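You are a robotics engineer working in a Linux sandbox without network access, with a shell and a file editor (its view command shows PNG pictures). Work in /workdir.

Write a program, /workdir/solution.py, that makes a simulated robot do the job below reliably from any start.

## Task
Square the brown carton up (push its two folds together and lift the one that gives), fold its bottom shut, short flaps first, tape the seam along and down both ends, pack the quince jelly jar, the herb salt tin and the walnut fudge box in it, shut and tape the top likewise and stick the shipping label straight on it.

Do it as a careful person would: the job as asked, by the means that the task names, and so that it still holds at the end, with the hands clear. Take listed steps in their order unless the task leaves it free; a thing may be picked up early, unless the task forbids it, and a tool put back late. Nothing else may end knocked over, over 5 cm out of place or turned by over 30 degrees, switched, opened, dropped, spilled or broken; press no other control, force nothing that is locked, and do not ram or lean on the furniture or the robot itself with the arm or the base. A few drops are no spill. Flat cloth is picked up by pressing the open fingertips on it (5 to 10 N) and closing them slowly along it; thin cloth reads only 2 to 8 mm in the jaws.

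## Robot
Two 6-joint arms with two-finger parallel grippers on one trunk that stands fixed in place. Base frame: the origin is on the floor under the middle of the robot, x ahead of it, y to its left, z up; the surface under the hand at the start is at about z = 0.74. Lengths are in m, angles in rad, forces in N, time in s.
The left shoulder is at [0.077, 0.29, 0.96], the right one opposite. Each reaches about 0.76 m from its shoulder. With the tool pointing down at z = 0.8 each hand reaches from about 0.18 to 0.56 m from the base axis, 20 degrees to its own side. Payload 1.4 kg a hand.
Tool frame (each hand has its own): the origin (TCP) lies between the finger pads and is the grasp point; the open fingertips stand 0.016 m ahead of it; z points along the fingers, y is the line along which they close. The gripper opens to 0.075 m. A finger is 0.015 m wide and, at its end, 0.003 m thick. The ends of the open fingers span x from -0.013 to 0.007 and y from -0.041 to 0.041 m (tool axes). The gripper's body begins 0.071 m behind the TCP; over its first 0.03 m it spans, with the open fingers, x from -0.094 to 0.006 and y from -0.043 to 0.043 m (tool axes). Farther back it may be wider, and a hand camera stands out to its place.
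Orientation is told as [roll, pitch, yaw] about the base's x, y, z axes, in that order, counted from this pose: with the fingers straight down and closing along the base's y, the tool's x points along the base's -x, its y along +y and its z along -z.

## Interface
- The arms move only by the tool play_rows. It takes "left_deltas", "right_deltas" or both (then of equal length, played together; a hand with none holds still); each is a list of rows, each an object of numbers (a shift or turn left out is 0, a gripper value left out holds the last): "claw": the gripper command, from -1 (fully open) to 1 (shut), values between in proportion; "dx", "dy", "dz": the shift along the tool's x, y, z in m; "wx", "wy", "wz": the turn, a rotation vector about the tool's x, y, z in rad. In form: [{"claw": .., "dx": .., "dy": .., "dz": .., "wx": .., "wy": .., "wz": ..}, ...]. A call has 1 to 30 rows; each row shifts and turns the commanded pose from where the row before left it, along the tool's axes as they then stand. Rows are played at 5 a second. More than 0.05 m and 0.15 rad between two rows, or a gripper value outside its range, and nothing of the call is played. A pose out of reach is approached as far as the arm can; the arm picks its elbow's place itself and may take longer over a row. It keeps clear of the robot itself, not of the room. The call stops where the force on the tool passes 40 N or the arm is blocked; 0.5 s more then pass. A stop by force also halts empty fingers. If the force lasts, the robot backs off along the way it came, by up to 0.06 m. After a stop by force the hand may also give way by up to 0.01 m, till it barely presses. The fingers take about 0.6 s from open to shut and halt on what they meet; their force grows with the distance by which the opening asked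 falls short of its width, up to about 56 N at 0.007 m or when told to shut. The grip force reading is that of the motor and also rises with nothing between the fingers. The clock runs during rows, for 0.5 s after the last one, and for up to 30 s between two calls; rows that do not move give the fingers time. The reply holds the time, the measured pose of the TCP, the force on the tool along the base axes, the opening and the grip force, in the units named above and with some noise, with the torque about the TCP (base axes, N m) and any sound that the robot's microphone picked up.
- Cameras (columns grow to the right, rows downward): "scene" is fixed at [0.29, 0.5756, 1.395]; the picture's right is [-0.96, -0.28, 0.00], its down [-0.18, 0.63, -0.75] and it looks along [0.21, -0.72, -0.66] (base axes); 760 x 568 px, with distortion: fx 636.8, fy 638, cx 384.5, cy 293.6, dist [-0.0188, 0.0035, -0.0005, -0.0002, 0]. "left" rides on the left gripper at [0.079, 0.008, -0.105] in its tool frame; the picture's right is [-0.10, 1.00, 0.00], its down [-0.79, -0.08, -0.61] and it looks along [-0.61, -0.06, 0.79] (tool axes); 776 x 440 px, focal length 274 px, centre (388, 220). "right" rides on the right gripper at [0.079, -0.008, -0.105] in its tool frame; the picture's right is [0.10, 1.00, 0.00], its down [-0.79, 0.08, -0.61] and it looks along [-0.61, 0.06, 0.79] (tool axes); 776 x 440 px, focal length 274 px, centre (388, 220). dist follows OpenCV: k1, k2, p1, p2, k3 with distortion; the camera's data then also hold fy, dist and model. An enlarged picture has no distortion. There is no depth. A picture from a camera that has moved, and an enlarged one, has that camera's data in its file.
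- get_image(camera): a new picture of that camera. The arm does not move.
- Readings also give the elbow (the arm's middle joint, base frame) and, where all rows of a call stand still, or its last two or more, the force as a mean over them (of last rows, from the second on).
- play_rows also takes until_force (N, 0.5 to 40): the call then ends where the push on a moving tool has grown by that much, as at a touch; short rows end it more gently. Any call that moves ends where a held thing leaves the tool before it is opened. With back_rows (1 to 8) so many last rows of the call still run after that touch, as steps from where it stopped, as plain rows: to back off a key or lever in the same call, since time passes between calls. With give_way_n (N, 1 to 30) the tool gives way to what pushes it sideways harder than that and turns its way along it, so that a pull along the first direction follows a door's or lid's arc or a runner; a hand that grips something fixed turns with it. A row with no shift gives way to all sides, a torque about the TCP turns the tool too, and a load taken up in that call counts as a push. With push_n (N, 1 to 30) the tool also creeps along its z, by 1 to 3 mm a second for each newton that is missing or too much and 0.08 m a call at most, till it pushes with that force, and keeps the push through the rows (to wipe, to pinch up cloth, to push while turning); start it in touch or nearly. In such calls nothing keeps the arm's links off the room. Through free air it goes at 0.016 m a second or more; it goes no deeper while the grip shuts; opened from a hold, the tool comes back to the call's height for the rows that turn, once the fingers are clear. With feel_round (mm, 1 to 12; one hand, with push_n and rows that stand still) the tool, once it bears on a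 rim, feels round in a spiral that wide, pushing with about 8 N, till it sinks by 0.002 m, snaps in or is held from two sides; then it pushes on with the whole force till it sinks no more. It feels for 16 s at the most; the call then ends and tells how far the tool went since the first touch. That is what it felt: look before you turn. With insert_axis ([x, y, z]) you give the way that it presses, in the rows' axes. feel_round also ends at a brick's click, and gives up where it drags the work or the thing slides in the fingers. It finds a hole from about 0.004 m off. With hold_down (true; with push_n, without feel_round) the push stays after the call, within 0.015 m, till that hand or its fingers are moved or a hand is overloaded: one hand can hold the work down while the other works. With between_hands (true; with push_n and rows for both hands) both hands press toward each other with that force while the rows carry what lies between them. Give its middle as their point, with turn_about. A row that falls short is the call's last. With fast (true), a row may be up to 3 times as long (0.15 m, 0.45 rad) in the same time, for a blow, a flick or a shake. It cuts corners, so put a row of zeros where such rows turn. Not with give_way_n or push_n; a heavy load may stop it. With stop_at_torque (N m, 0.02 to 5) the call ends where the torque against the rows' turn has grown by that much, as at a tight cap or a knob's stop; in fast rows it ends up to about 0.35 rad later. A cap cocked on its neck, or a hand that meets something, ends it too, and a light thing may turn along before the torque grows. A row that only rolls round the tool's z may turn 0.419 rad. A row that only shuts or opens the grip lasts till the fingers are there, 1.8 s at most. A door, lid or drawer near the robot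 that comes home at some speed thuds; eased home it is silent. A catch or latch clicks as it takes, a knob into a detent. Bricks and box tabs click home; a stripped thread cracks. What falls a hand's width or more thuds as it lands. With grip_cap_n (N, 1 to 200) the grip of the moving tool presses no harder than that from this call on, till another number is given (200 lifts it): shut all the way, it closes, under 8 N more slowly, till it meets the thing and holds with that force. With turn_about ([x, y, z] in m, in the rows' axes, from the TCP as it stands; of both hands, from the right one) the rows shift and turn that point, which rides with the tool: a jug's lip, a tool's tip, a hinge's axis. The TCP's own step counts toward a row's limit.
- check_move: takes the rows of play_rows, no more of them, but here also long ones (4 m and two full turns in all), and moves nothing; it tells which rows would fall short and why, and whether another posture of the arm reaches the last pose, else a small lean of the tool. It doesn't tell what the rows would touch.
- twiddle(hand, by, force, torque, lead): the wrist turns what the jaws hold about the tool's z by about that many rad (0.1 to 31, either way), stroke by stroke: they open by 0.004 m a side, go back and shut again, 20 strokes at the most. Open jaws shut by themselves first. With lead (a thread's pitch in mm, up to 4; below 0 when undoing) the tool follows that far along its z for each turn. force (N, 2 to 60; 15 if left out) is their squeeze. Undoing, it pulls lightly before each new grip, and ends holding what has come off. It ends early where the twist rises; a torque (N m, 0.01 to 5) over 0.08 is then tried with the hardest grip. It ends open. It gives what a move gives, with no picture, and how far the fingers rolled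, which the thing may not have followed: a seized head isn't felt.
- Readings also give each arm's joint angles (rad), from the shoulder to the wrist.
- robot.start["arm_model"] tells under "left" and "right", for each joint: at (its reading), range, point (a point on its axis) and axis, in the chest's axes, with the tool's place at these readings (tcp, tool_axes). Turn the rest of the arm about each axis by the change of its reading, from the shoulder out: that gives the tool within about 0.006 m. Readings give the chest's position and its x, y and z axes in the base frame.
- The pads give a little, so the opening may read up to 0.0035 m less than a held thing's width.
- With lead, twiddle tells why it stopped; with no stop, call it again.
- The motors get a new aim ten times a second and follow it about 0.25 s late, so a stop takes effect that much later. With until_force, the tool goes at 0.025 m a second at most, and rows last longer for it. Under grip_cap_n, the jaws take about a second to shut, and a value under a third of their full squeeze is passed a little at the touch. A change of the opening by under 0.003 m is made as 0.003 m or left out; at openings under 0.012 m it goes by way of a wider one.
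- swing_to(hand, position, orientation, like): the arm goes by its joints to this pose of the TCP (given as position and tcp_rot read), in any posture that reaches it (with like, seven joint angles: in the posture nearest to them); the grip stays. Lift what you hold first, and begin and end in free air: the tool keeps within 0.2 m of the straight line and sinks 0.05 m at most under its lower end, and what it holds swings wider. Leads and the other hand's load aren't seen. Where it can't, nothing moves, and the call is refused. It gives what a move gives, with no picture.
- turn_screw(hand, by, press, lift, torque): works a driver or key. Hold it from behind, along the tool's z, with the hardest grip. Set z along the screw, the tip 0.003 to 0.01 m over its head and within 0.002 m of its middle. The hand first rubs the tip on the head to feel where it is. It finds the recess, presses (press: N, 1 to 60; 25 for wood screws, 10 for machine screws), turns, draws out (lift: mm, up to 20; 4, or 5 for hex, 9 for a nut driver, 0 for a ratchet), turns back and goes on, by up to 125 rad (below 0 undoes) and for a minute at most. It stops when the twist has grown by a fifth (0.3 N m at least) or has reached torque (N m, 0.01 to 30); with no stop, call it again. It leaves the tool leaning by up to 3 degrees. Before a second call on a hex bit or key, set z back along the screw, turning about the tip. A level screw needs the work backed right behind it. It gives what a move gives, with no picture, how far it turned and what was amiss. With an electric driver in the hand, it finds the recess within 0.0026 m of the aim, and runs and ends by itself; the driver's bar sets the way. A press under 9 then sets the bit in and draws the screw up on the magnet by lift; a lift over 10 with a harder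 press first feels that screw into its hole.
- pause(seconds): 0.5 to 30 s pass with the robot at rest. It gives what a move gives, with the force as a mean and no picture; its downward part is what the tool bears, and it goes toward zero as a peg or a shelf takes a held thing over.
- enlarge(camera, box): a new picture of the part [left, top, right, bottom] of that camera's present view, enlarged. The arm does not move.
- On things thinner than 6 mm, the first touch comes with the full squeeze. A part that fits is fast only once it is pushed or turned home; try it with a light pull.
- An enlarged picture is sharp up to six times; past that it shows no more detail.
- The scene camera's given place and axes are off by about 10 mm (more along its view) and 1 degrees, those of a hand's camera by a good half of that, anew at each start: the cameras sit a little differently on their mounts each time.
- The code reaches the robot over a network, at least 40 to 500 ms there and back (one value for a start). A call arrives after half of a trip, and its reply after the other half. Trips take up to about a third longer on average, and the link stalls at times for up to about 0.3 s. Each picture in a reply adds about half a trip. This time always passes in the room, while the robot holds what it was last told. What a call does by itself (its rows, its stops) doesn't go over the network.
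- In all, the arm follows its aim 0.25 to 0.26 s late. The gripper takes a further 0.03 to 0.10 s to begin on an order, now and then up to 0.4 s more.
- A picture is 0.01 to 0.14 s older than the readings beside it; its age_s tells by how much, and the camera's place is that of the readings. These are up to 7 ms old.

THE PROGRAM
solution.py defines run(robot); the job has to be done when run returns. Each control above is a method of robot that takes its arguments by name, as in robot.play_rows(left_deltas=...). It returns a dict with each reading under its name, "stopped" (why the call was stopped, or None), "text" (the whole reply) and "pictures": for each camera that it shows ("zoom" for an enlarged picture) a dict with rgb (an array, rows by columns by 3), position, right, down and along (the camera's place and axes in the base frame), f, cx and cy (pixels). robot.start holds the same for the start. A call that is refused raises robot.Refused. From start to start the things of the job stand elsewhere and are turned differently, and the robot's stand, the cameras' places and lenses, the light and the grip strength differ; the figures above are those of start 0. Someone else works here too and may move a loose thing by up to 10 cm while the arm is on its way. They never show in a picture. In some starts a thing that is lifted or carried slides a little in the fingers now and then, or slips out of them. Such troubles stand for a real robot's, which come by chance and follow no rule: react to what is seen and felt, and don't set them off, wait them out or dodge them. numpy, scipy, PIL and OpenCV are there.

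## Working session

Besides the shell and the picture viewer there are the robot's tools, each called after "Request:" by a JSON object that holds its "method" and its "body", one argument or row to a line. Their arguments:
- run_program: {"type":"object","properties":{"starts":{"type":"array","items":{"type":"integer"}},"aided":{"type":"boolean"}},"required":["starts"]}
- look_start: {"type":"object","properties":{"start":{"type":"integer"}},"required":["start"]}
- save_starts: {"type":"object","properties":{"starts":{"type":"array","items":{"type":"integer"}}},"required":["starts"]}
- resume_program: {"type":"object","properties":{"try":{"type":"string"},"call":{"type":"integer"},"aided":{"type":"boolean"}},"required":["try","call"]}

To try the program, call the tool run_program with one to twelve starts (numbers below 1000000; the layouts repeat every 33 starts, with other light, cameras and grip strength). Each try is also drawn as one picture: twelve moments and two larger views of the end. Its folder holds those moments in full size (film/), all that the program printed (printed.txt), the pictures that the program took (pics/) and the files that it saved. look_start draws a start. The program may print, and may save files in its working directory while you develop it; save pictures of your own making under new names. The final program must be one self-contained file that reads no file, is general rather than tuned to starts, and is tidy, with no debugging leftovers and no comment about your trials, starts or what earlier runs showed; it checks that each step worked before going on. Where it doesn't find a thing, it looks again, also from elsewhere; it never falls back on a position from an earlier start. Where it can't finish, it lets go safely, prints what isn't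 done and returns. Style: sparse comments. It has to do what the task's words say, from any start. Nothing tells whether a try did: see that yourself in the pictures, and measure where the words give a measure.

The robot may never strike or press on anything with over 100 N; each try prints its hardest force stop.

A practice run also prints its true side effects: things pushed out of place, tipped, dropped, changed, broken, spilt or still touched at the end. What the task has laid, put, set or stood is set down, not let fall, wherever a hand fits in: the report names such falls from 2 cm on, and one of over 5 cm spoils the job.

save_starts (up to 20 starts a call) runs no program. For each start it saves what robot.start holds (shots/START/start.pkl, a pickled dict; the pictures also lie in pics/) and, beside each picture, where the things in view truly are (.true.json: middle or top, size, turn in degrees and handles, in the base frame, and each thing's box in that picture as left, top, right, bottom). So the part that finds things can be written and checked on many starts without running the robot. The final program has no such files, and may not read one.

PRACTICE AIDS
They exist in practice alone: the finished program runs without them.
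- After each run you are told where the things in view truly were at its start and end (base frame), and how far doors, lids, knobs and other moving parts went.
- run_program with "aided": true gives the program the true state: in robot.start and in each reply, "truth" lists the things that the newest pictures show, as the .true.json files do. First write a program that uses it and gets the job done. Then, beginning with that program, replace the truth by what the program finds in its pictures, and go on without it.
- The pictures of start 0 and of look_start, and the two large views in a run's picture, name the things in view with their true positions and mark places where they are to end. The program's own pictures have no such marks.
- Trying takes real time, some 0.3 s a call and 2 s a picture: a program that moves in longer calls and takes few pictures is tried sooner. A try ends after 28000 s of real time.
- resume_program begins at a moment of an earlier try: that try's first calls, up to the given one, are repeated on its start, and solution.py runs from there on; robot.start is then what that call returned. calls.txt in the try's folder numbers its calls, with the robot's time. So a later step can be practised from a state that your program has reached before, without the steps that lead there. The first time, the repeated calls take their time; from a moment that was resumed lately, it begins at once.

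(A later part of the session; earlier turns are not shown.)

```bash
cd /workdir; cat src/c_rig.py src/d_things.py
```

```text
# ---------------------------------------------------------------- moving

FRICTION = np.array([.006, .005, .007, .01, .012, .012])
BEARING = np.array([1, 2.7, 2.2, 1, 1, 1])
PLAY = np.array([.003, .0025, .0015, .0015, .002, .002])
FLEX, HAND_WEIGHT, HAND_CENTRE = 0.1, 12.0, np.array([-.035, 0, -.1])


def timed(poses, step, turn):
    """Poses along a path, one a row, with a gentle start and end."""
    ends = np.r_[0, np.cumsum([max(d / step, a / turn, 1e-6) for d, a in map(gap, poses, poses[1:])])]
    for n in range(1, 999):
        k = np.arange(n)
        speed = np.minimum(1, np.minimum((k + 1) / 2, (n - k) ** 1.5 / 8))
        if speed.sum() >= ends[-1] or (n >= 3 and ends[-1] < 0.3):
            break
    places = np.interp(np.cumsum(speed) / speed.sum() * ends[-1], ends, np.arange(len(ends)))
    pieces = np.minimum(places.astype(int), len(poses) - 2)
    return [between(poses[i], poses[i + 1], t - i) for i, t in zip(pieces, places)]


class Arm(Limb):
    """One arm: turns wanted true poses and pushes into rows, allowing for offsets, friction and give."""

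    def __init__(self, hand, reading):
        super().__init__(hand)
        self.point, self.mount, self.lag = TIP, np.eye(4), np.zeros(6)
        self.note(reading)
        self.carry()
        self.jaws = self.width
        self.lens = inv(self.read) @ camera_pose(reading['pictures'][hand])
        self.sync()

    def note(self, reading):
        roll, pitch, yaw = reading[self.hand + '_tcp_rot']
        self.read = pose(rz(yaw) @ ry(pitch) @ rx(roll) @ DOWN, reading[self.hand + '_position'])
        self.width = reading[self.hand + '_width']

    def sync(self):
        self.trim, self.push = np.zeros(6), np.zeros(3)
        self.command, self.aim, self.doubt = self.read, self.now(), 1.0

    def state(self):
        return self.command, self.aim, self.lag, self.trim, self.push

    def restore(self, state):
        self.command, self.aim, self.lag, self.trim, self.push = state

    def realign(self):
        """After a free move, corrects the running sum of the rows by where the arm has come to rest."""
        if not self.weight:
            q = ik(self.hand, self.read)[0]
            self.command, self.doubt = between(self.command, fk(self.hand, q + self.drag(q)), self.doubt), 0.3

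    def carry(self, points=(), weight=0.0, centre=TIP, held=None):
        """Notes a load: its shape and weight, and in held its name and the tool's pose on it."""
        self.load, self.weight, self.centre, self.held = np.reshape(points, (-1, 3)), weight, centre, held
        self.held_width = self.width

    def lost_load(self):
        return self.held is not None and self.width < self.held_width - 0.012

    def points(self):
        return np.vstack([hand_points(self.jaws), self.load])

    def give(self, q, push):
        """How far the motors yield to the push and the load."""
        return leaning(self.hand, q, push, self.point) + leaning(self.hand, q, EZ * self.weight, self.centre) - 2 * q

    def own(self, q):
        return leaning(self.hand, q, EZ * HAND_WEIGHT, HAND_CENTRE) - q

    def slack(self, q, push):
        """How far the motors stand from the links."""
        return FLEX * (self.give(q, push) + self.own(q)) + self.lag * PLAY - self.offsets

    def drag(self, q):
        """How far friction and weight keep the motors from their command."""
        own = self.own(q)
        return self.lag * (FRICTION + 0.11 * np.abs(own * BEARING + self.give(q, self.push))) + 0.06 * own

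    def joints(self):
        q = ik(self.hand, self.read)[0]
        return q - self.slack(q, self.push)

    def now(self):
        return self.tool(self.joints())

    def asked(self, T, push):
        """The angles to ask for, so that the tool stands at T and pushes so."""
        q = self.angles(T)
        return q + self.give(q, push) + self.slack(q, push)

    def row(self, T):
        q = self.angles(T)
        step = q - self.angles(self.aim)
        self.aim = T
        self.lag = np.clip(self.lag + step / 0.002, -1, 1)
        self.trim = self.trim * np.exp(-np.abs(step) / 0.05)
        D = inv(self.command) @ fk(self.hand, self.asked(T, self.push) + self.drag(q) + self.trim)
        v = np.r_[D[:3, 3], logr(D[:3, :3])]
        v /= max(1, np.linalg.norm(v[:3]) / 0.0499, np.linalg.norm(v[3:]) / 0.1499)
        self.command = nudge(self.command, v)
        return dict(zip(('dx', 'dy', 'dz', 'wx', 'wy', 'wz'), map(float, v)))


class Rig:
    """Both arms, and the solids that they have to keep clear of."""

    def __init__(self, robot):
        self.robot = robot
        self.arms = {hand: Arm(hand, robot.start) for hand in HANDS}
        self.things, self.sounds = {}, []
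        self.scene, self.scene_fix = robot.start['pictures']['scene'], np.eye(4)

    def __getitem__(self, hand):
        return self.arms[hand]

    def call(self, name, **arguments):
        reply = getattr(self.robot, name)(**arguments)
        if 'left_position' in reply:
            for arm in self.arms.values():
                arm.note(reply)
        self.sounds += re.findall(r'\b(?:rip|snap)\b', reply['text'])
        return reply

    def solids(self, hand=None, without=(), **more):
        """All known solids; with a hand, those of the other arm too."""
        solids = dict(FIXTURES)
        for thing, parts in {**self.things, **more}.items():
            if thing not in without:
                solids.update({f'{thing} {name}': part for name, part in parts.items()})
        if hand:
            other = self[other_of(hand)]
            solids.update(arm_solids(other.hand, other.angles(other.aim), other.jaws, other.footing))
            solids.update(told(arm_solids(other.hand, ik(other.hand, other.command)[0], other.jaws)))
            if len(other.load):
                solids['load'] = box(other.aim, other.load.min(0), other.load.max(0))
        return solids

    def view(self, camera, around=None, margin=0.002):
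        """A new picture. That of the scene is enlarged to the part that holds the given points."""
        if camera == 'scene':
            size = np.array(self.scene['rgb'].shape[1::-1])
            middle, half = size / 2, size / 2
            if around is not None:
                Y = apply(inv(self.scene_fix @ camera_pose(self.scene)), around)
                pixels = Y[:, :2] / Y[:, 2:] * self.scene['f'] + [self.scene['cx'], self.scene['cy']]
                half = half * np.clip((np.ptp(pixels, axis=0) / size).max(), 0.25, 1)
                middle = np.clip((pixels.min(0) + pixels.max(0)) / 2, half, size - half)
            corners = [int(v) for v in np.r_[middle - half, middle + half]]
            data = self.call('enlarge', camera=camera, box=corners)['pictures']['zoom']
            T = self.scene_fix @ camera_pose(data)
        else:
            data, arm = self.call('get_image', camera=camera)['pictures'][camera], self[camera]
            arm.read = camera_pose(data) @ inv(arm.lens)
            T = arm.now() @ arm.mount @ arm.lens
        return View(camera, data, T, self.blockers(T[:3, 3], margin))

    def blockers(self, eye, margin=0.002):
        """The solids of the robot that may stand in a camera's way."""
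        solids = []
        for hand, arm in self.arms.items():
            body = arm_solids(hand, arm.joints(), arm.width, arm.footing, np.linspace(.016, -.06, 12))
            solids += grown(body, margin).values()
            if len(arm.load):
                solids.append(box(arm.now(), arm.load.min(0), arm.load.max(0)))
        return [solid for solid in solids if distance(solid, eye) > 0.012]

    def play(self, paths, jaws=None, pushes=None, late=False, **options):
        """Follows a pose a row with each hand, while its push goes over to the one given."""
        count = max(map(len, paths.values()))
        pushes = {hand: push if np.ndim(push) == 2 else np.linspace(self[hand].push, push, count + 1)[1:]
                  for hand, push in (pushes or {}).items()}
        for hand, path in paths.items():
            need(self[hand].solve(np.array(path))[1].min() > -0.02, f'the {hand} hand cannot reach')
        jaws = {hand: np.atleast_1d(widths) for hand, widths in (jaws or {}).items()}
        for hand, widths in jaws.items():
            self[hand].jaws = widths[-1]
        first = 0
        while first < count:
            rows, states = {hand + '_deltas': [] for hand in paths}, [{hand: self[hand].state() for hand in paths}]
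            for i in range(first, min(count, first + 30)):
                for hand, path in paths.items():
                    arm = self[hand]
                    if hand in pushes:
                        arm.push = pushes[hand][min(i, len(pushes[hand]) - 1)]
                    row = arm.row(path[min(i, len(path) - 1)])
                    if hand in jaws and (not late or i >= len(path) - 4):
                        row['claw'] = float(np.clip(1 - 2 * jaws[hand][min(i, len(jaws[hand]) - 1)] / OPEN, -1, 1))
                    rows[hand + '_deltas'].append(row)
                states.append({hand: self[hand].state() for hand in paths})
            reply = self.call('play_rows', **rows, **options)
            if reply['stopped']:
                first += self.stopped(reply['stopped'], states, jaws)
                count = max(count, first + 2)
            else:
                first += self.played(reply['text'], states)
            need(not any(arm.lost_load() for arm in self.arms.values()), 'a thing slipped out of the fingers')

    def played(self, text, states):
        """How many rows were played: one that falls short is the last, and it may only do so by a little."""
        shorts = re.findall(r'(\w+) hand out of reach.*?row (\d+).*?short by ([\d.]+) m and ([\d.]+) rad', text)
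        row = min((int(found[1]) for found in shorts), default=len(states) - 1)
        for hand, state in states[row].items():
            self[hand].restore(state)
        for hand, _, *short in shorts:
            arm, before, short = self[hand], states[row - 1][hand][0], np.array(short, float)
            arm.command = between(arm.command, before, min(1, short @ [1, .1] / (np.dot(gap(arm.command, before), [1, .1]) + 1e-9)))
            if (short > [0.025, 0.14]).any():
                arm.aim = arm.now()
                raise Failed(f'the {hand} hand fell short')
        return row

    def stopped(self, reason, states, jaws):
        """The row to go on from, if all that stopped the call was that something touched by both fingers left them."""
        found = re.search(r'row (\d+) \((\w+) hand\): the held thing left', reason)
        if found and not any(self[hand].push.any() for hand in HANDS if hand not in states[0]):
            arm, row = self[found[2]], int(found[1])
            if not len(arm.load) and (arm.hand in jaws or arm.jaws > 0.001):
                for hand, state in states[row].items():
                    self[hand].restore((self[hand].read, *state[1:]))
                return row
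        for arm in self.arms.values():
            arm.sync()
        raise Failed(f'the arm was stopped ({reason})')

    def move(self, step=0.035, turn=0.11, jaws=None, pushes=None, **goals):
        """Straight moves through the given pose or poses of each hand."""
        paths = {hand: timed([self[hand].aim, *np.reshape(goal, (-1, 4, 4))], step, turn)
                 for hand, goal in goals.items()}
        self.play(paths, jaws, pushes)

    def together(self, goals, step=0.015, turn=0.09, jaws=None, pushes=None):
        """Like move, with the fingertips of both hands passing their poses at the same times."""
        ways = {hand: [T @ shift(TIP) for T in (self[hand].aim, *np.reshape(goal, (-1, 4, 4)))]
                for hand, goal in goals.items()}
        lengths = np.max([[max(d / step, a / turn) for d, a in map(gap, way, way[1:])] for way in ways.values()], 0)
        ends = np.r_[0, np.cumsum(lengths + 1e-6)]
        clock = [T[0, 3] for T in timed([np.eye(4), shift(EX * ends[-1])], 1, 1)]
        places = np.minimum(np.interp(clock, ends, np.arange(len(ends))), len(lengths) - 1e-9)
        self.play({hand: [between(way[int(t)], way[int(t) + 1], t % 1) @ shift(-TIP) for t in places]
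                   for hand, way in ways.items()}, jaws, pushes)

    def press(self, rows=4, **pushes):
        self.play({hand: [self[hand].aim] * rows for hand in pushes}, pushes=pushes)

    def grip(self, hand, width, rows=1, **options):
        self.play({hand: [self[hand].aim] * rows}, {hand: width}, **options)

    def path_to(self, hand, goal, jaws, solids):
        arm = self[hand]
        q, margin = arm.solve(goal)
        need(margin > 0, f'the {hand} hand cannot reach')
        points = np.vstack([arm.points(), hand_points(jaws)[:2 * len(FINGER)]])
        corners = route(arm, arm.angles(arm.aim), q, points, solids)
        need(corners, f'no free way for the {hand} hand')
        steps = [a + (b - a) * t for a, b in zip(corners, corners[1:]) for t in np.arange(12) / 12]
        return timed(list(arm.tool(np.array(steps + [q]))), 0.042, 0.13)

    def travel(self, jaws=None, without=(), **goals):
        """Takes the hands to their goals round all that is known, together where that is safe."""
        jaws = jaws or {}
        if len(goals) == 2:
            paths = {hand: self.path_to(hand, goal, jaws.get(hand, self[hand].jaws), self.solids(None, without))
                     for hand, goal in goals.items()}
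            if self.apart(paths):
                self.sweep(paths, jaws)
                return
        for hand, goal in goals.items():
            path = self.path_to(hand, goal, jaws.get(hand, self[hand].jaws), self.solids(hand, without))
            self.sweep({hand: path}, jaws)

    def sweep(self, paths, jaws):
        self.play(paths, {hand: jaws[hand] for hand in paths if hand in jaws}, dict.fromkeys(paths, 0 * EZ), late=True)
        for hand, path in paths.items():
            if len(path) > 4 and gap(self[hand].now(), self[hand].aim)[0] < 0.03:
                self[hand].realign()

    def apart(self, paths):
        arm = self['right']
        for i in range(max(map(len, paths.values()))):
            left, right = (paths[hand][min(i, len(paths[hand]) - 1)] for hand in HANDS)
            if arm.clearance(arm.angles(right)[None], arm.points(), self['left'].solids(left, OPEN))[0] < 0.025:
                return False
        return True

    def settle(self, *hands, tries=2, within=0.002):
        """Takes out what friction has left of the way to the aim."""
        for _ in range(tries):
            off = [h for h in hands if (np.array(gap(self[h].now(), self[h].aim)) > [within, 0.015]).any()]
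            for arm in map(self.arms.get, off):
                miss = arm.angles(arm.aim) - arm.joints()
                large = np.abs(miss) > 0.002
                arm.trim = np.where(large, np.where(np.sign(miss) * arm.lag > 0.9, arm.trim + miss, 0), arm.trim)
                arm.lag = np.where(large, np.sign(miss), arm.lag)
            if off:
                self.play({hand: [self[hand].aim] * 2 for hand in off})


def other_of(hand):
    return 'left' if hand == 'right' else 'right'
# ---------------------------------------------------------------- the things

LONG, SHORT, CARD, FLAP = 0.21, 0.145, 0.0035, 0.0735
CREASE = {'front': 0.053, 'right': 0.049, 'back': 0.053, 'left': 0.049}
ENDS = {'bottom': -1, 'top': 1}
LID = 0.053 + CARD / 2
FRONT, BACK = ('front', 'bottom'), ('back', 'bottom')
SHORTS = (('right', 'bottom'), ('left', 'bottom'))


class Carton:
    """Frame: middle of the front wall's outside; x to the right wall, y to the top, z to the back wall."""

    def __init__(self, frame, angle, flaps=None):
        self.frame, self.angle, self.flaps = frame, angle, dict(flaps or {})

    def but(self, frame=None, angle=None, flaps=None):
        return Carton(self.frame if frame is None else frame, self.angle if angle is None else angle,
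                      {**self.flaps, **(flaps or {})})

    def wall(self, name):
        """Frame on the inside of a wall, at the fold where it begins (x along it, z inward), and its length."""
        turn, x, up, length = {'front': (0, -1, 0, LONG), 'right': (self.angle, 1, 0, SHORT),
                               'back': (np.pi, 1, 1, LONG), 'left': (np.pi + self.angle, -1, 1, SHORT)}[name]
        fold = np.array([x * LONG / 2, 0, CARD]) + up * SHORT * ry(-self.angle)[:, 0]
        return self.frame @ pose(ry(-turn), fold), length

    def flap(self, name, end, angle=None):
        """Frame in the middle of a flap's crease: y toward its free edge, z to its inner side."""
        W, length = self.wall(name)
        angle = self.flaps.get((name, end), 0) if angle is None else angle
        return W @ pose(rz(np.pi * (end == 'bottom')) @ rx(angle), [length / 2, ENDS[end] * CREASE[name], -CARD / 2])

    def panels(self):
        """Name, frame and two opposite corners of each piece of card."""
        for name, half in CREASE.items():
            W, length = self.wall(name)
            yield name, W, [0, -half, -CARD], [length, half, 0]
            for end in ENDS:
                yield (name, end), self.flap(name, end), [CARD - length / 2, 0, -CARD / 2], \
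                    [length / 2 - CARD, FLAP, CARD / 2]

    def solids(self, without=()):
        return {str(name): box(T, lo, hi) for name, T, lo, hi in self.panels() if name not in without}

    def points(self):
        return np.vstack([apply(T, shell(lo, [*hi[:2], lo[2]], 0.035)) for _, T, lo, hi in self.panels()])

    def resting(self):
        return self.but(raised(self.frame, TABLE - self.points()[:, 2].min()))

    def upright(self):
        """Whether it stands on a shut end."""
        return self.flaps.get(('front', 'top')) == np.pi / 2

    def middle(self):
        return apply(self.frame, EZ * CARD + SHORT / 2 * ry(-self.angle)[:, 0])

    def lid(self):
        """Frame on the shut 'bottom': x along the seam to the right wall, y to the back wall, z outward."""
        return pose(self.frame[:3, :3] @ rx(np.pi / 2), self.middle() - self.frame[:3, 1] * LID)

    def folded(self, front, back, short=None):
        """The same carton with its 'bottom' flaps folded by so many degrees."""
        shorts = {} if short is None else dict.fromkeys(SHORTS, rad(short))
        return self.but(flaps={FRONT: rad(front), BACK: rad(back), **shorts})


def standing(x, y, yaw, angle=np.pi / 2, upright=False):
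    """The carton on end. Its upper end is called 'bottom'; the lower one is shut once it is turned for packing."""
    c = Carton(pose(rz(yaw) @ rx(-np.pi / 2)), angle, {(name, 'top'): upright * np.pi / 2 for name in CREASE})
    return c.but(shift([x, y, TABLE + (LID if upright else CREASE['front'] + FLAP)] - c.middle()) @ c.frame)


GOODS = {'box': (.11, .05, .036), 'jar': (.054, .054, .075), 'tin': (.052, .052, .06)}
ROLLER = np.array([.1415, -.0505, .029])
LABEL, LABEL_HEIGHT = np.array([0.1, 0.064]), 0.075


def solids_of(name, T):
    """The solids of a loose thing that stands at T; those of the label are its stand's."""
    if name == 'gun':
        return {'roll': cylinder(T @ shift([.037, .0075, 0]), .0545, 0, .058),
                'roller': cylinder(T @ shift(ROLLER * [1, 1, 0]), .012, 0, .056),
                'blade': box(T, [.09, -.045, 0], [.135, -.022, .056]),
                'handle': box(T, [-.1535, -.028, .014], [-.03, -.006, .044])}
    if name == 'label':
        return {'post': box(T, [-.004, -.024, 0], [.07, .024, .074]),
                'plate': box(T, [-.022, -.021, .068], [.065, .021, .074]),
                'foot': box(T, [-.0225, -.045, 0], [.0825, .045, .017])}
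    x, y, z = GOODS[name]
    return {'': box(T, [-x / 2, -y / 2, 0], [x / 2, y / 2, z]) if name == 'box' else cylinder(T, x / 2, 0, z)}


def points_of(name):
    if name == 'gun':
        return np.vstack([rings([.037, .0075], .0545, (0, .029, .058), 16), rings(ROLLER, .012, (0, .029, .056), 8),
                          shell([-.1535, -.028, .014], [-.03, -.006, .044], .025)])
    x, y, z = GOODS[name]
    return shell([-x / 2, -y / 2, 0], [x / 2, y / 2, z], .02) if name == 'box' else rings([0, 0], x / 2, (0, z / 2, z))
```

```bash
cd /workdir; (export SKIP="low l square,low l fold,low r fold,low l bend,gun[ 360 -660]30,low r take the gun"; SEED=1 timeout 560 python tmp/dall.py "range(11)" 0 1 2 3 4 5 6 7 8 9 10 11 12 13 14 15 > tmp/dall_a.txt 2>&1 &) ; cat src/e_camera.py src/g_seeing.py
```

```text
# ---------------------------------------------------------------- pictures

def camera_pose(data):
    u, _, v = np.linalg.svd(np.c_[data['right'], data['down'], data['along']])
    return pose(u @ v, data['position'])


def polygon(solid):
    _, half, radius = solid
    if not radius:
        return half[:2] * [[1, 1], [-1, 1], [-1, -1], [1, -1]]
    return rings([0, 0], radius + half[0], [0], 24)[:, :2]


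def pierces(solids, eye, rays):
    """Which of the rays from the eye meet a solid."""
    hit = np.zeros(len(rays), bool)
    for solid in solids:
        frame, half, _ = solid
        corners = polygon(solid)
        outward = unit(np.cross(np.c_[np.roll(corners, -1, 0) - corners, np.zeros(len(corners))], EZ))
        normals = np.vstack([outward, EZ, -EZ])
        room = np.r_[(outward[:, :2] * corners).sum(1), half[2], half[2]] - normals @ apply(frame, eye)
        slope = normals @ frame[:3, :3] @ rays.T
        t = room[:, None] / np.where(slope == 0, 1e-12, slope)
        hit |= np.where(slope < 0, t, 0).max(0) < np.where(slope >= 0, t, np.inf).min(0)
    return hit


def outline(solids, eye, spacing):
    """Points on the solids' joint outline as the eye sees it, the way out at each, and the solid it belongs to."""
    points, directions, owners = [], [], []
    for k, solid in enumerate(solids):
        flat = polygon(solid)
        low, high = (apply(inv(solid[0]), np.c_[flat, np.full(len(flat), s * solid[1][2])]) for s in (-1, 1))
        starts = np.vstack([low, high, low])
        spans = np.vstack([np.roll(low, -1, 0), np.roll(high, -1, 0), high]) - starts
        counts = np.round(np.linalg.norm(spans, axis=1) / spacing + 0.25 * bool(solid[2])).astype(int)
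        edge = np.repeat(np.arange(len(counts)), counts)
        part = (np.arange(len(edge)) - (np.cumsum(counts) - counts)[edge] + 0.5) / counts[edge]
        points.append(starts[edge] + spans[edge] * part[:, None])
        directions.append(spans[edge])
        owners.append(np.full(len(edge), k))
    P = np.vstack(points)
    side = unit(np.cross(np.vstack(directions), P - eye))
    one, other = (pierces(solids, eye, P + s * 1e-4 * side - eye) for s in (1, -1))
    keep = one != other
    return P[keep], np.where(one[:, None], -side, side)[keep], np.concatenate(owners)[keep]


class View:
    """A picture as logarithms (red over green, green over blue, lightness), without what the robot hides."""

    def __init__(self, camera, data, T, blockers):
        self.camera, self.T, self.rgb = camera, T, data['rgb']
        self.f, self.centre = data['f'], np.array([data['cx'], data['cy']]) - 0.5
        height, width = self.rgb.shape[:2]
        rows, columns = grid(np.arange(1.5, height, 4), np.arange(1.5, width, 4))
        hidden = pierces(blockers, self.eye, self.rays(np.c_[columns, rows]) @ T[:3, :3].T)
        hidden = cv2.dilate(hidden.reshape(len(set(rows)), -1).astype(np.uint8), np.ones((3, 3)))
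        self.free = cv2.resize(hidden, (width, height), interpolation=cv2.INTER_NEAREST) == 0
        red, green, blue = np.log(cv2.GaussianBlur(self.rgb.astype(np.float32), (0, 0), 0.6) + 4).transpose(2, 0, 1)
        self.colour = np.dstack([red - green, green - blue, (red + green + blue) / 3])
        self.colour[~self.free] = np.nan

    @property
    def eye(self):
        return self.T[:3, 3]

    def rays(self, pixels):
        return np.c_[(pixels - self.centre) / self.f, np.ones(len(pixels))]

    def pixels(self, P):
        Y = (P - self.eye) @ self.T[:3, :3]
        return np.where(Y[..., 2:] > 0.02, Y[..., :2] / np.maximum(Y[..., 2:], 0.02) * self.f + self.centre, -99)

    def pixel_size(self, P):
        return np.linalg.norm(P - self.eye, axis=-1) / self.f

    def tinted(self, tint, blur=0.0):
        F = self.colour @ np.float32(tint)
        if blur > 0.8:
            weight = cv2.GaussianBlur(self.free.astype(np.float32), (0, 0), blur)
            F = np.where(self.free, cv2.GaussianBlur(np.nan_to_num(F), (0, 0), blur) / (weight + 1e-6), np.nan)
        return F

    def read(self, F, P, order=1):
        return map_coordinates(F, np.moveaxis(self.pixels(P)[..., ::-1], -1, 0), order=order, cval=np.nan)

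    def edges(self, solids, tint, reach):
        """Outline points in view, their ways out, solids, and how far out the tint drops (nan where it doesn't)."""
        P, side, owner = outline(solids, self.eye, 0.006)
        if not len(P):
            return P, side, owner, np.zeros(0)
        half = np.maximum(reach / 5, 1.6 * self.pixel_size(P))[:, None, None]
        F = self.tinted(tint, 0.35 * np.median(half[:, 0, 0] / self.pixel_size(P)))
        across = np.linspace(-reach, reach, 25)
        line = P[:, None] + across[:, None] * side[:, None]
        along = unit(np.cross(side, P - self.eye))[:, None] * 0.0015
        drop = sum(self.read(F, line + k * along - half * side[:, None]) -
                   self.read(F, line + k * along + half * side[:, None]) for k in (-1, 0, 1)) / 3
        seen = np.isfinite(drop[:, 9:16]).all(1)
        drop = drop[seen]
        k = np.clip(np.nan_to_num(np.minimum(drop, 1 + drop / 9) * (1 - 0.4 * (across / reach) ** 2)).argmax(1), 3, 21)
        near = np.take_along_axis(drop, k[:, None] + np.arange(-3, 4), 1)
        peak = np.nan_to_num(near).argmax(1)
        a, b, c = np.take_along_axis(near, np.clip(peak, 1, 5)[:, None] + np.arange(-1, 2), 1).T
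        offset = across[k + peak - 3] + (a - c) / np.minimum(a - 2 * b + c, -1e-9) * reach / 24
        return P[seen], side[seen], owner[seen], np.where((b > 0.35) & (b >= a) & (b >= c), offset, np.nan)


def scan(views, model, guesses, radius, step):
    """The best of the guesses (x, y, ...), each shifted all over a disc, and how much of its outline is there.

    model(guess) lists the parts of a thing, each as its solids and the tint under which they stand out.
    """
    dx, dy = grid(*[np.arange(-round(radius / step), round(radius / step) + 1) * step] * 2)
    shifts = np.c_[dx, dy, 0 * dx][np.hypot(dx, dy) <= radius + 1e-6]
    middle = np.r_[guesses[0][:2], TABLE]
    maps = [[view.tinted(tint, 0.35 * step / view.pixel_size(middle)) for view in views]
            for _, tint in model(guesses[0])]
    best = (-1, guesses[0])
    for x in guesses:
        found, seen = 0, 25
        for (solids, _), pictures in zip(model(x), maps):
            for view, F in zip(views, pictures):
                P, side, _ = (part[::1 + len(part) // 40] for part in outline(solids, view.eye, 0.008))
                inner, outer = (view.read(F, P + s * step * side + shifts[:, None], 0) for s in (-0.9, 0.9))
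                drop = np.clip(inner - outer, -0.5, 1) - 0.6 * np.clip(np.abs(inner - outer) - 3, 0, 1)
                found, seen = found + np.nansum(drop, 1), seen + np.isfinite(drop).sum(1)
        k = np.argmax(found / seen)
        if (found / seen)[k] > best[0]:
            best = ((found / seen)[k], np.r_[x[:2] + shifts[k, :2], x[2:]])
    return best[1], best[0]


def fit(views, model, x, spread, reaches=(.012, .008, .004, .003)):
    """Fits a model's outline to the views. Returns its numbers, the share of outline found, and their errors."""
    x, first, prior = np.array(x, float), np.array(x, float), np.array(spread) ** -2.0
    for reach in reaches:
        slopes, offsets, weights = [], [], []
        for (solids, tint), *others in zip(model(x), *(model(x + d) for d in np.eye(len(x)) * 1e-5)):
            moves = [inv(np.array([s[0] for s in other])) @ np.array([s[0] for s in solids]) for other, _ in others]
            for view in views:
                P, side, owner, offset = view.edges(solids, tint, reach)
                slopes.append(np.array([((M[owner, :3, :3] @ P[..., None])[..., 0] + M[owner, :3, 3] - P) * side
                                        for M in moves]).sum(-1).T / 1e-5)
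                offsets.append(offset)
                weights.append(np.full(len(P), 0.0012 ** -2 * 8 / (30 + len(P))))
        J, offset, weight = np.vstack(slopes), np.concatenate(offsets), np.concatenate(weights)
        weight, offset = np.where(np.isfinite(offset), weight, 0), np.nan_to_num(offset, nan=1.0)
        step = np.zeros(len(x))
        for _ in range(6):
            w = weight / (1 + ((offset - J @ step) / (reach / 3 + 0.0005)) ** 2) ** 2
            H = J.T @ (J * w[:, None]) + np.diag(prior)
            step = np.linalg.solve(H, J.T @ (w * offset) + prior * (first - x))
        x = x + step
    share = (np.abs(offset - J @ step) < 0.0025).sum() / (len(offset) + 5)
    return x, share, np.sqrt(np.diag(np.linalg.inv(H)))


def view_pose(rig, hand, target, direction, distance, spread=24):
    """A free pose from which the hand's camera sees the target, beside the fingers, along about that direction."""
    arm = rig[hand]
    sight = axes(direction, [.3, .5, .1])
    sights, cost = variants(sight, (sight[:, 0], spread), (sight[:, 1], spread), weight=0.6)
    sights, cost = sights[::3], cost[::3]
    u, v, roll = grid((-.5, 0, .5), (-.45, -.25), rad(np.arange(0, 360, 20)))
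    inside = rz(roll) @ np.array([axes([a, b, 1], EX).T for a, b in zip(u, v)])
    cameras = pose(sights[:, None] @ inside, (target - sights[:, :, 2] * distance)[:, None])
    options = cameras.reshape(-1, 4, 4) @ inv(arm.mount @ arm.lens)
    cost = (cost[:, None] + abs(u) * 0.2).ravel()
    cost += 0.05 * np.abs(arm.angles(options) - arm.angles(arm.aim)).max(1)
    points = np.vstack([hand_points(OPEN), arm.load])
    return options[arm.select('look', options, [(np.eye(4), rig.solids(hand))], points, cost, 0.03)]
# ---------------------------------------------------------------- seeing the things

# Weights on a view's colours under which each kind of surface stands out from the table by about 1.
CARDBOARD, LIT_CARDBOARD = (0, 3, .5), (0, 1.5, 1.2)
PURPLE, GOLD, GREEN, RED, LIGHT, DARK = (0, -1.5, 0), (-.5, 1.5, 1), (-2.5, .3, 0), (1, -1, 0), (0, -.5, 1), (0, 0, -1)
FLAT = rad(2)


def plate(T, lo, hi, z):
    return box(T, [*lo, z - 1e-4], [*hi, z])


def disc(T, radius, z):
    return cylinder(T, radius, z - 1e-4, z)


def flat_carton(x):
    panels = Carton(planar(*x), FLAT).panels()
    return [([plate(T, lo[:2], hi[:2], lo[2]) for name, T, lo, hi in panels if np.ravel(name)[0] in ('left', 'back')],
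             LIT_CARDBOARD)]


def appearance(name):
    """The model of a loose thing, by its x, y and yaw."""
    def model(x):
        T = planar(*x)
        if name == 'box':
            return [(list(solids_of(name, T).values()), PURPLE)]
        if name == 'jar':
            return [([disc(T, .0235, .073)], GOLD)]
        if name == 'tin':
            return [([disc(T, .0265, .059)], (0, 0, 1.3)), ([cylinder(T, .0255, 0, .04)], GREEN)]
        if name == 'gun':
            return [([box(T, [-.149, -.027, .014], [-.026, -.007, .044]), disc(T @ shift([.037, .008, 0]), .0365, .053)], RED)]
        return [([plate(T, -LABEL / 2, LABEL / 2, LABEL_HEIGHT)], LIGHT)]
    return model


SYMMETRY = {'box': np.pi, 'jar': 0, 'tin': 0, 'gun': 2 * np.pi, 'label': np.pi}


def find(views, name, middle, radius):
    """Looks for a thing all over a disc. Returns its x, y and yaw, and the share of its outline that is there."""
    model, step = appearance(name), 0.008
    yaws = np.arange(0, SYMMETRY[name] + 1e-6, rad(8 if name == 'gun' else 15))
    x = scan(views, model, [(*middle, yaw) for yaw in yaws], radius, step)[0]
    return fit(views, model, x, (.02, .02, .2 if SYMMETRY[name] else 1e-6))[:2]


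def find_flat(views):
    """The flat carton's x, y and yaw; the slots between its flaps tell which way round it lies."""
    def sheet(x):
        return [([plate(planar(*x), [-.177, -.125], [.177, .125], .01)], CARDBOARD)]

    def slot_darkness(x):
        P = np.stack(np.meshgrid(np.arange(.02, .06, .002), np.arange(.065, .11, .005), [.011]), -1)[:, :, 0]
        light = np.array([view.read(view.colour[..., 2], apply(planar(*x), P * [1, end, 1])).mean(0)
                          for view in views for end in ENDS.values()])
        return np.nansum(np.median(light, 1) - light.min(1))

    x, score = scan(views[::2], sheet, [(.45, -.17, yaw) for yaw in rad(np.arange(0, 180, 8))], 0.3, 0.016)
    need(score > 0.3, 'the flat carton is not to be seen')
    x = fit(views, sheet, x, (.03, .03, .2), (.02, .012))[0]
    ways = [np.r_[x[:2] - rz(yaw)[:2, 0] * SHORT / 2, yaw] for yaw in (x[2], x[2] - np.pi)]
    return fit(views, flat_carton, max(ways, key=slot_darkness), (.03, .03, .2))[0]


def fit_carton(views, c, radius):
    """Fits the carton's place and folds. Returns it, the share of its outline that is there, and the error left."""
    middle, flat = c.middle(), c.angle == FLAT
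    loose = [(name, end) for name in CREASE for end in ENDS if not flat and c.flaps.get((name, end)) != np.pi / 2]
    stiff = flat or len(loose) < 8
    spread = [.02, .02, .15, 1e-4 if flat else .02 if stiff else .15, *(.2 if end == 'bottom' else .06 for _, end in loose)]

    def shaped(x):
        return c.but(planar(*x[:3], 0) @ shift(-middle * [1, 1, 0]) @ c.frame, c.angle + x[3] * (not flat),
                     {key: c.flaps.get(key, 0) + bend for key, bend in zip(loose, x[4:])})

    def model(x):
        s = shaped(x)
        return flat_carton([*s.frame[:2, 3], heading(s.frame[:3, 0])]) if flat else [(list(s.solids().values()), CARDBOARD)]

    x = np.r_[middle[:2], np.zeros(len(spread) - 2)]
    if radius:
        x = scan(views, model, [x + turn * np.eye(len(x))[2] for turn in rad(np.arange(-24, 25, 8))], radius, 0.01)[0]
    x, share, errors = fit(views, model, x, spread, (.02, .012, .008, .005, .004))
    return shaped(x), share, np.linalg.norm(errors[:4] * [1, 1, .1, .07])


def short_of_flap(view, C, tip):
    """How far the flat carton's upper flap begins beyond a fingertip, along the carton's y."""
    eye, tip = apply(inv(C), [view.eye, tip])
    level = eye + (tip - eye) * (eye[2] - 0.0095) / (eye[2] - tip[2])
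    offsets = np.arange(-160, 141) / 4000
    P = apply(C, level + np.stack(np.meshgrid(np.arange(-.04, -.009, .002), offsets, [0]), -1)[:, :, 0])
    light, tan = (np.ma.masked_invalid(view.read(view.tinted(tint), P)).mean(1).filled(np.nan)
                  for tint in ((0, 0, 1), CARDBOARD))
    line = np.minimum(np.roll(light, 8), np.roll(light, -8)) - light
    score = line + np.roll(line, 30) + np.roll(tan, 18) - np.roll(tan, 42)
    return offsets[45 + np.nan_to_num(score[45:-10], nan=-9).argmax()]


def plan_view(views, things):
    """Cells on the table's plane, and how much lighter than the table each mostly looks (nan at known things)."""
    cells = np.stack(np.meshgrid(np.arange(10, 90) / 100, np.arange(-100, 55) / 100, [TABLE]), -1)[:, :, 0]
    known = [solid for solids in things.values() for solid in solids.values()]
    away = np.min([distance(solid, cells + EZ * z) for solid in known for z in (.005, .03)], 0)
    beside = np.min([distance(solid, cells) for solid in things['carton'].values()], 0) < 0.06
    layers = []
    for camera in {view.camera for view in views}:
        light = np.array([np.where(pierces(known, view.eye, cells.reshape(-1, 3) - view.eye).reshape(away.shape),
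                                   np.nan, view.read(view.tinted((0, 1, 1), 1.5), cells, 0))
                          for view in views if view.camera == camera])
        layers += list(light - np.nanmedian(light[:, beside & (away > 0.02)]))
    return cells, np.where(away > 0.025, np.ma.median(np.ma.masked_invalid(layers), 0).filled(np.nan), np.nan)


def map_table(views, things, middle):
    """A frame on the table's right front corner (x to the back), its width, and boxes round unknown things on it."""
    cells, light = plan_view(views, things)
    along, deep = np.meshgrid(np.arange(-100, 101) / 100, np.arange(-35, 36) / 100)

    def turned(yaw):
        P = apply(planar(*middle, yaw), np.stack([deep, along, 0 * deep], -1))
        return map_coordinates(light, (P - cells[0, 0])[..., 1::-1].transpose(2, 0, 1) * 100, order=1, cval=np.nan)

    def edge(F):
        step = np.nansum(np.clip(F[:-2] - F[2:], -0.25, 0.25), 1)
        return step.max(), step.argmax() + 1

    yaw = max(rad(np.arange(-60, 60, 1.0)), key=lambda yaw: edge(turned(yaw)[:30, 50:150])[0])
    F = turned(yaw)
    front = edge(F[:30, 50:150])[1]
    right, left = (1 - edge(side[:70])[1] / 100 for side in (F[front:].T, F[front:].T[::-1]))
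    table, others = planar(*middle, yaw) @ shift([deep[front, 0], -right, 0]), {}
    P = apply(inv(table), cells)
    on = (P[..., 0] > 0.03) & (P[..., 1] > 0.03) & (P[..., 1] < right + left - 0.03) & (cells[..., 0] > 0.2)
    odd = cv2.morphologyEx(np.uint8(on & ((light > 0.6) | (light < -0.45))), cv2.MORPH_OPEN, np.ones((5, 5)))
    count, patches = cv2.connectedComponents(odd)
    for k in range(1, count):
        lo, hi = P[patches == k].min(0), P[patches == k].max(0)
        others[k] = box(table, lo, hi + EZ * min((hi - lo).max() / 2, 0.2))
    return table, right + left, others
```

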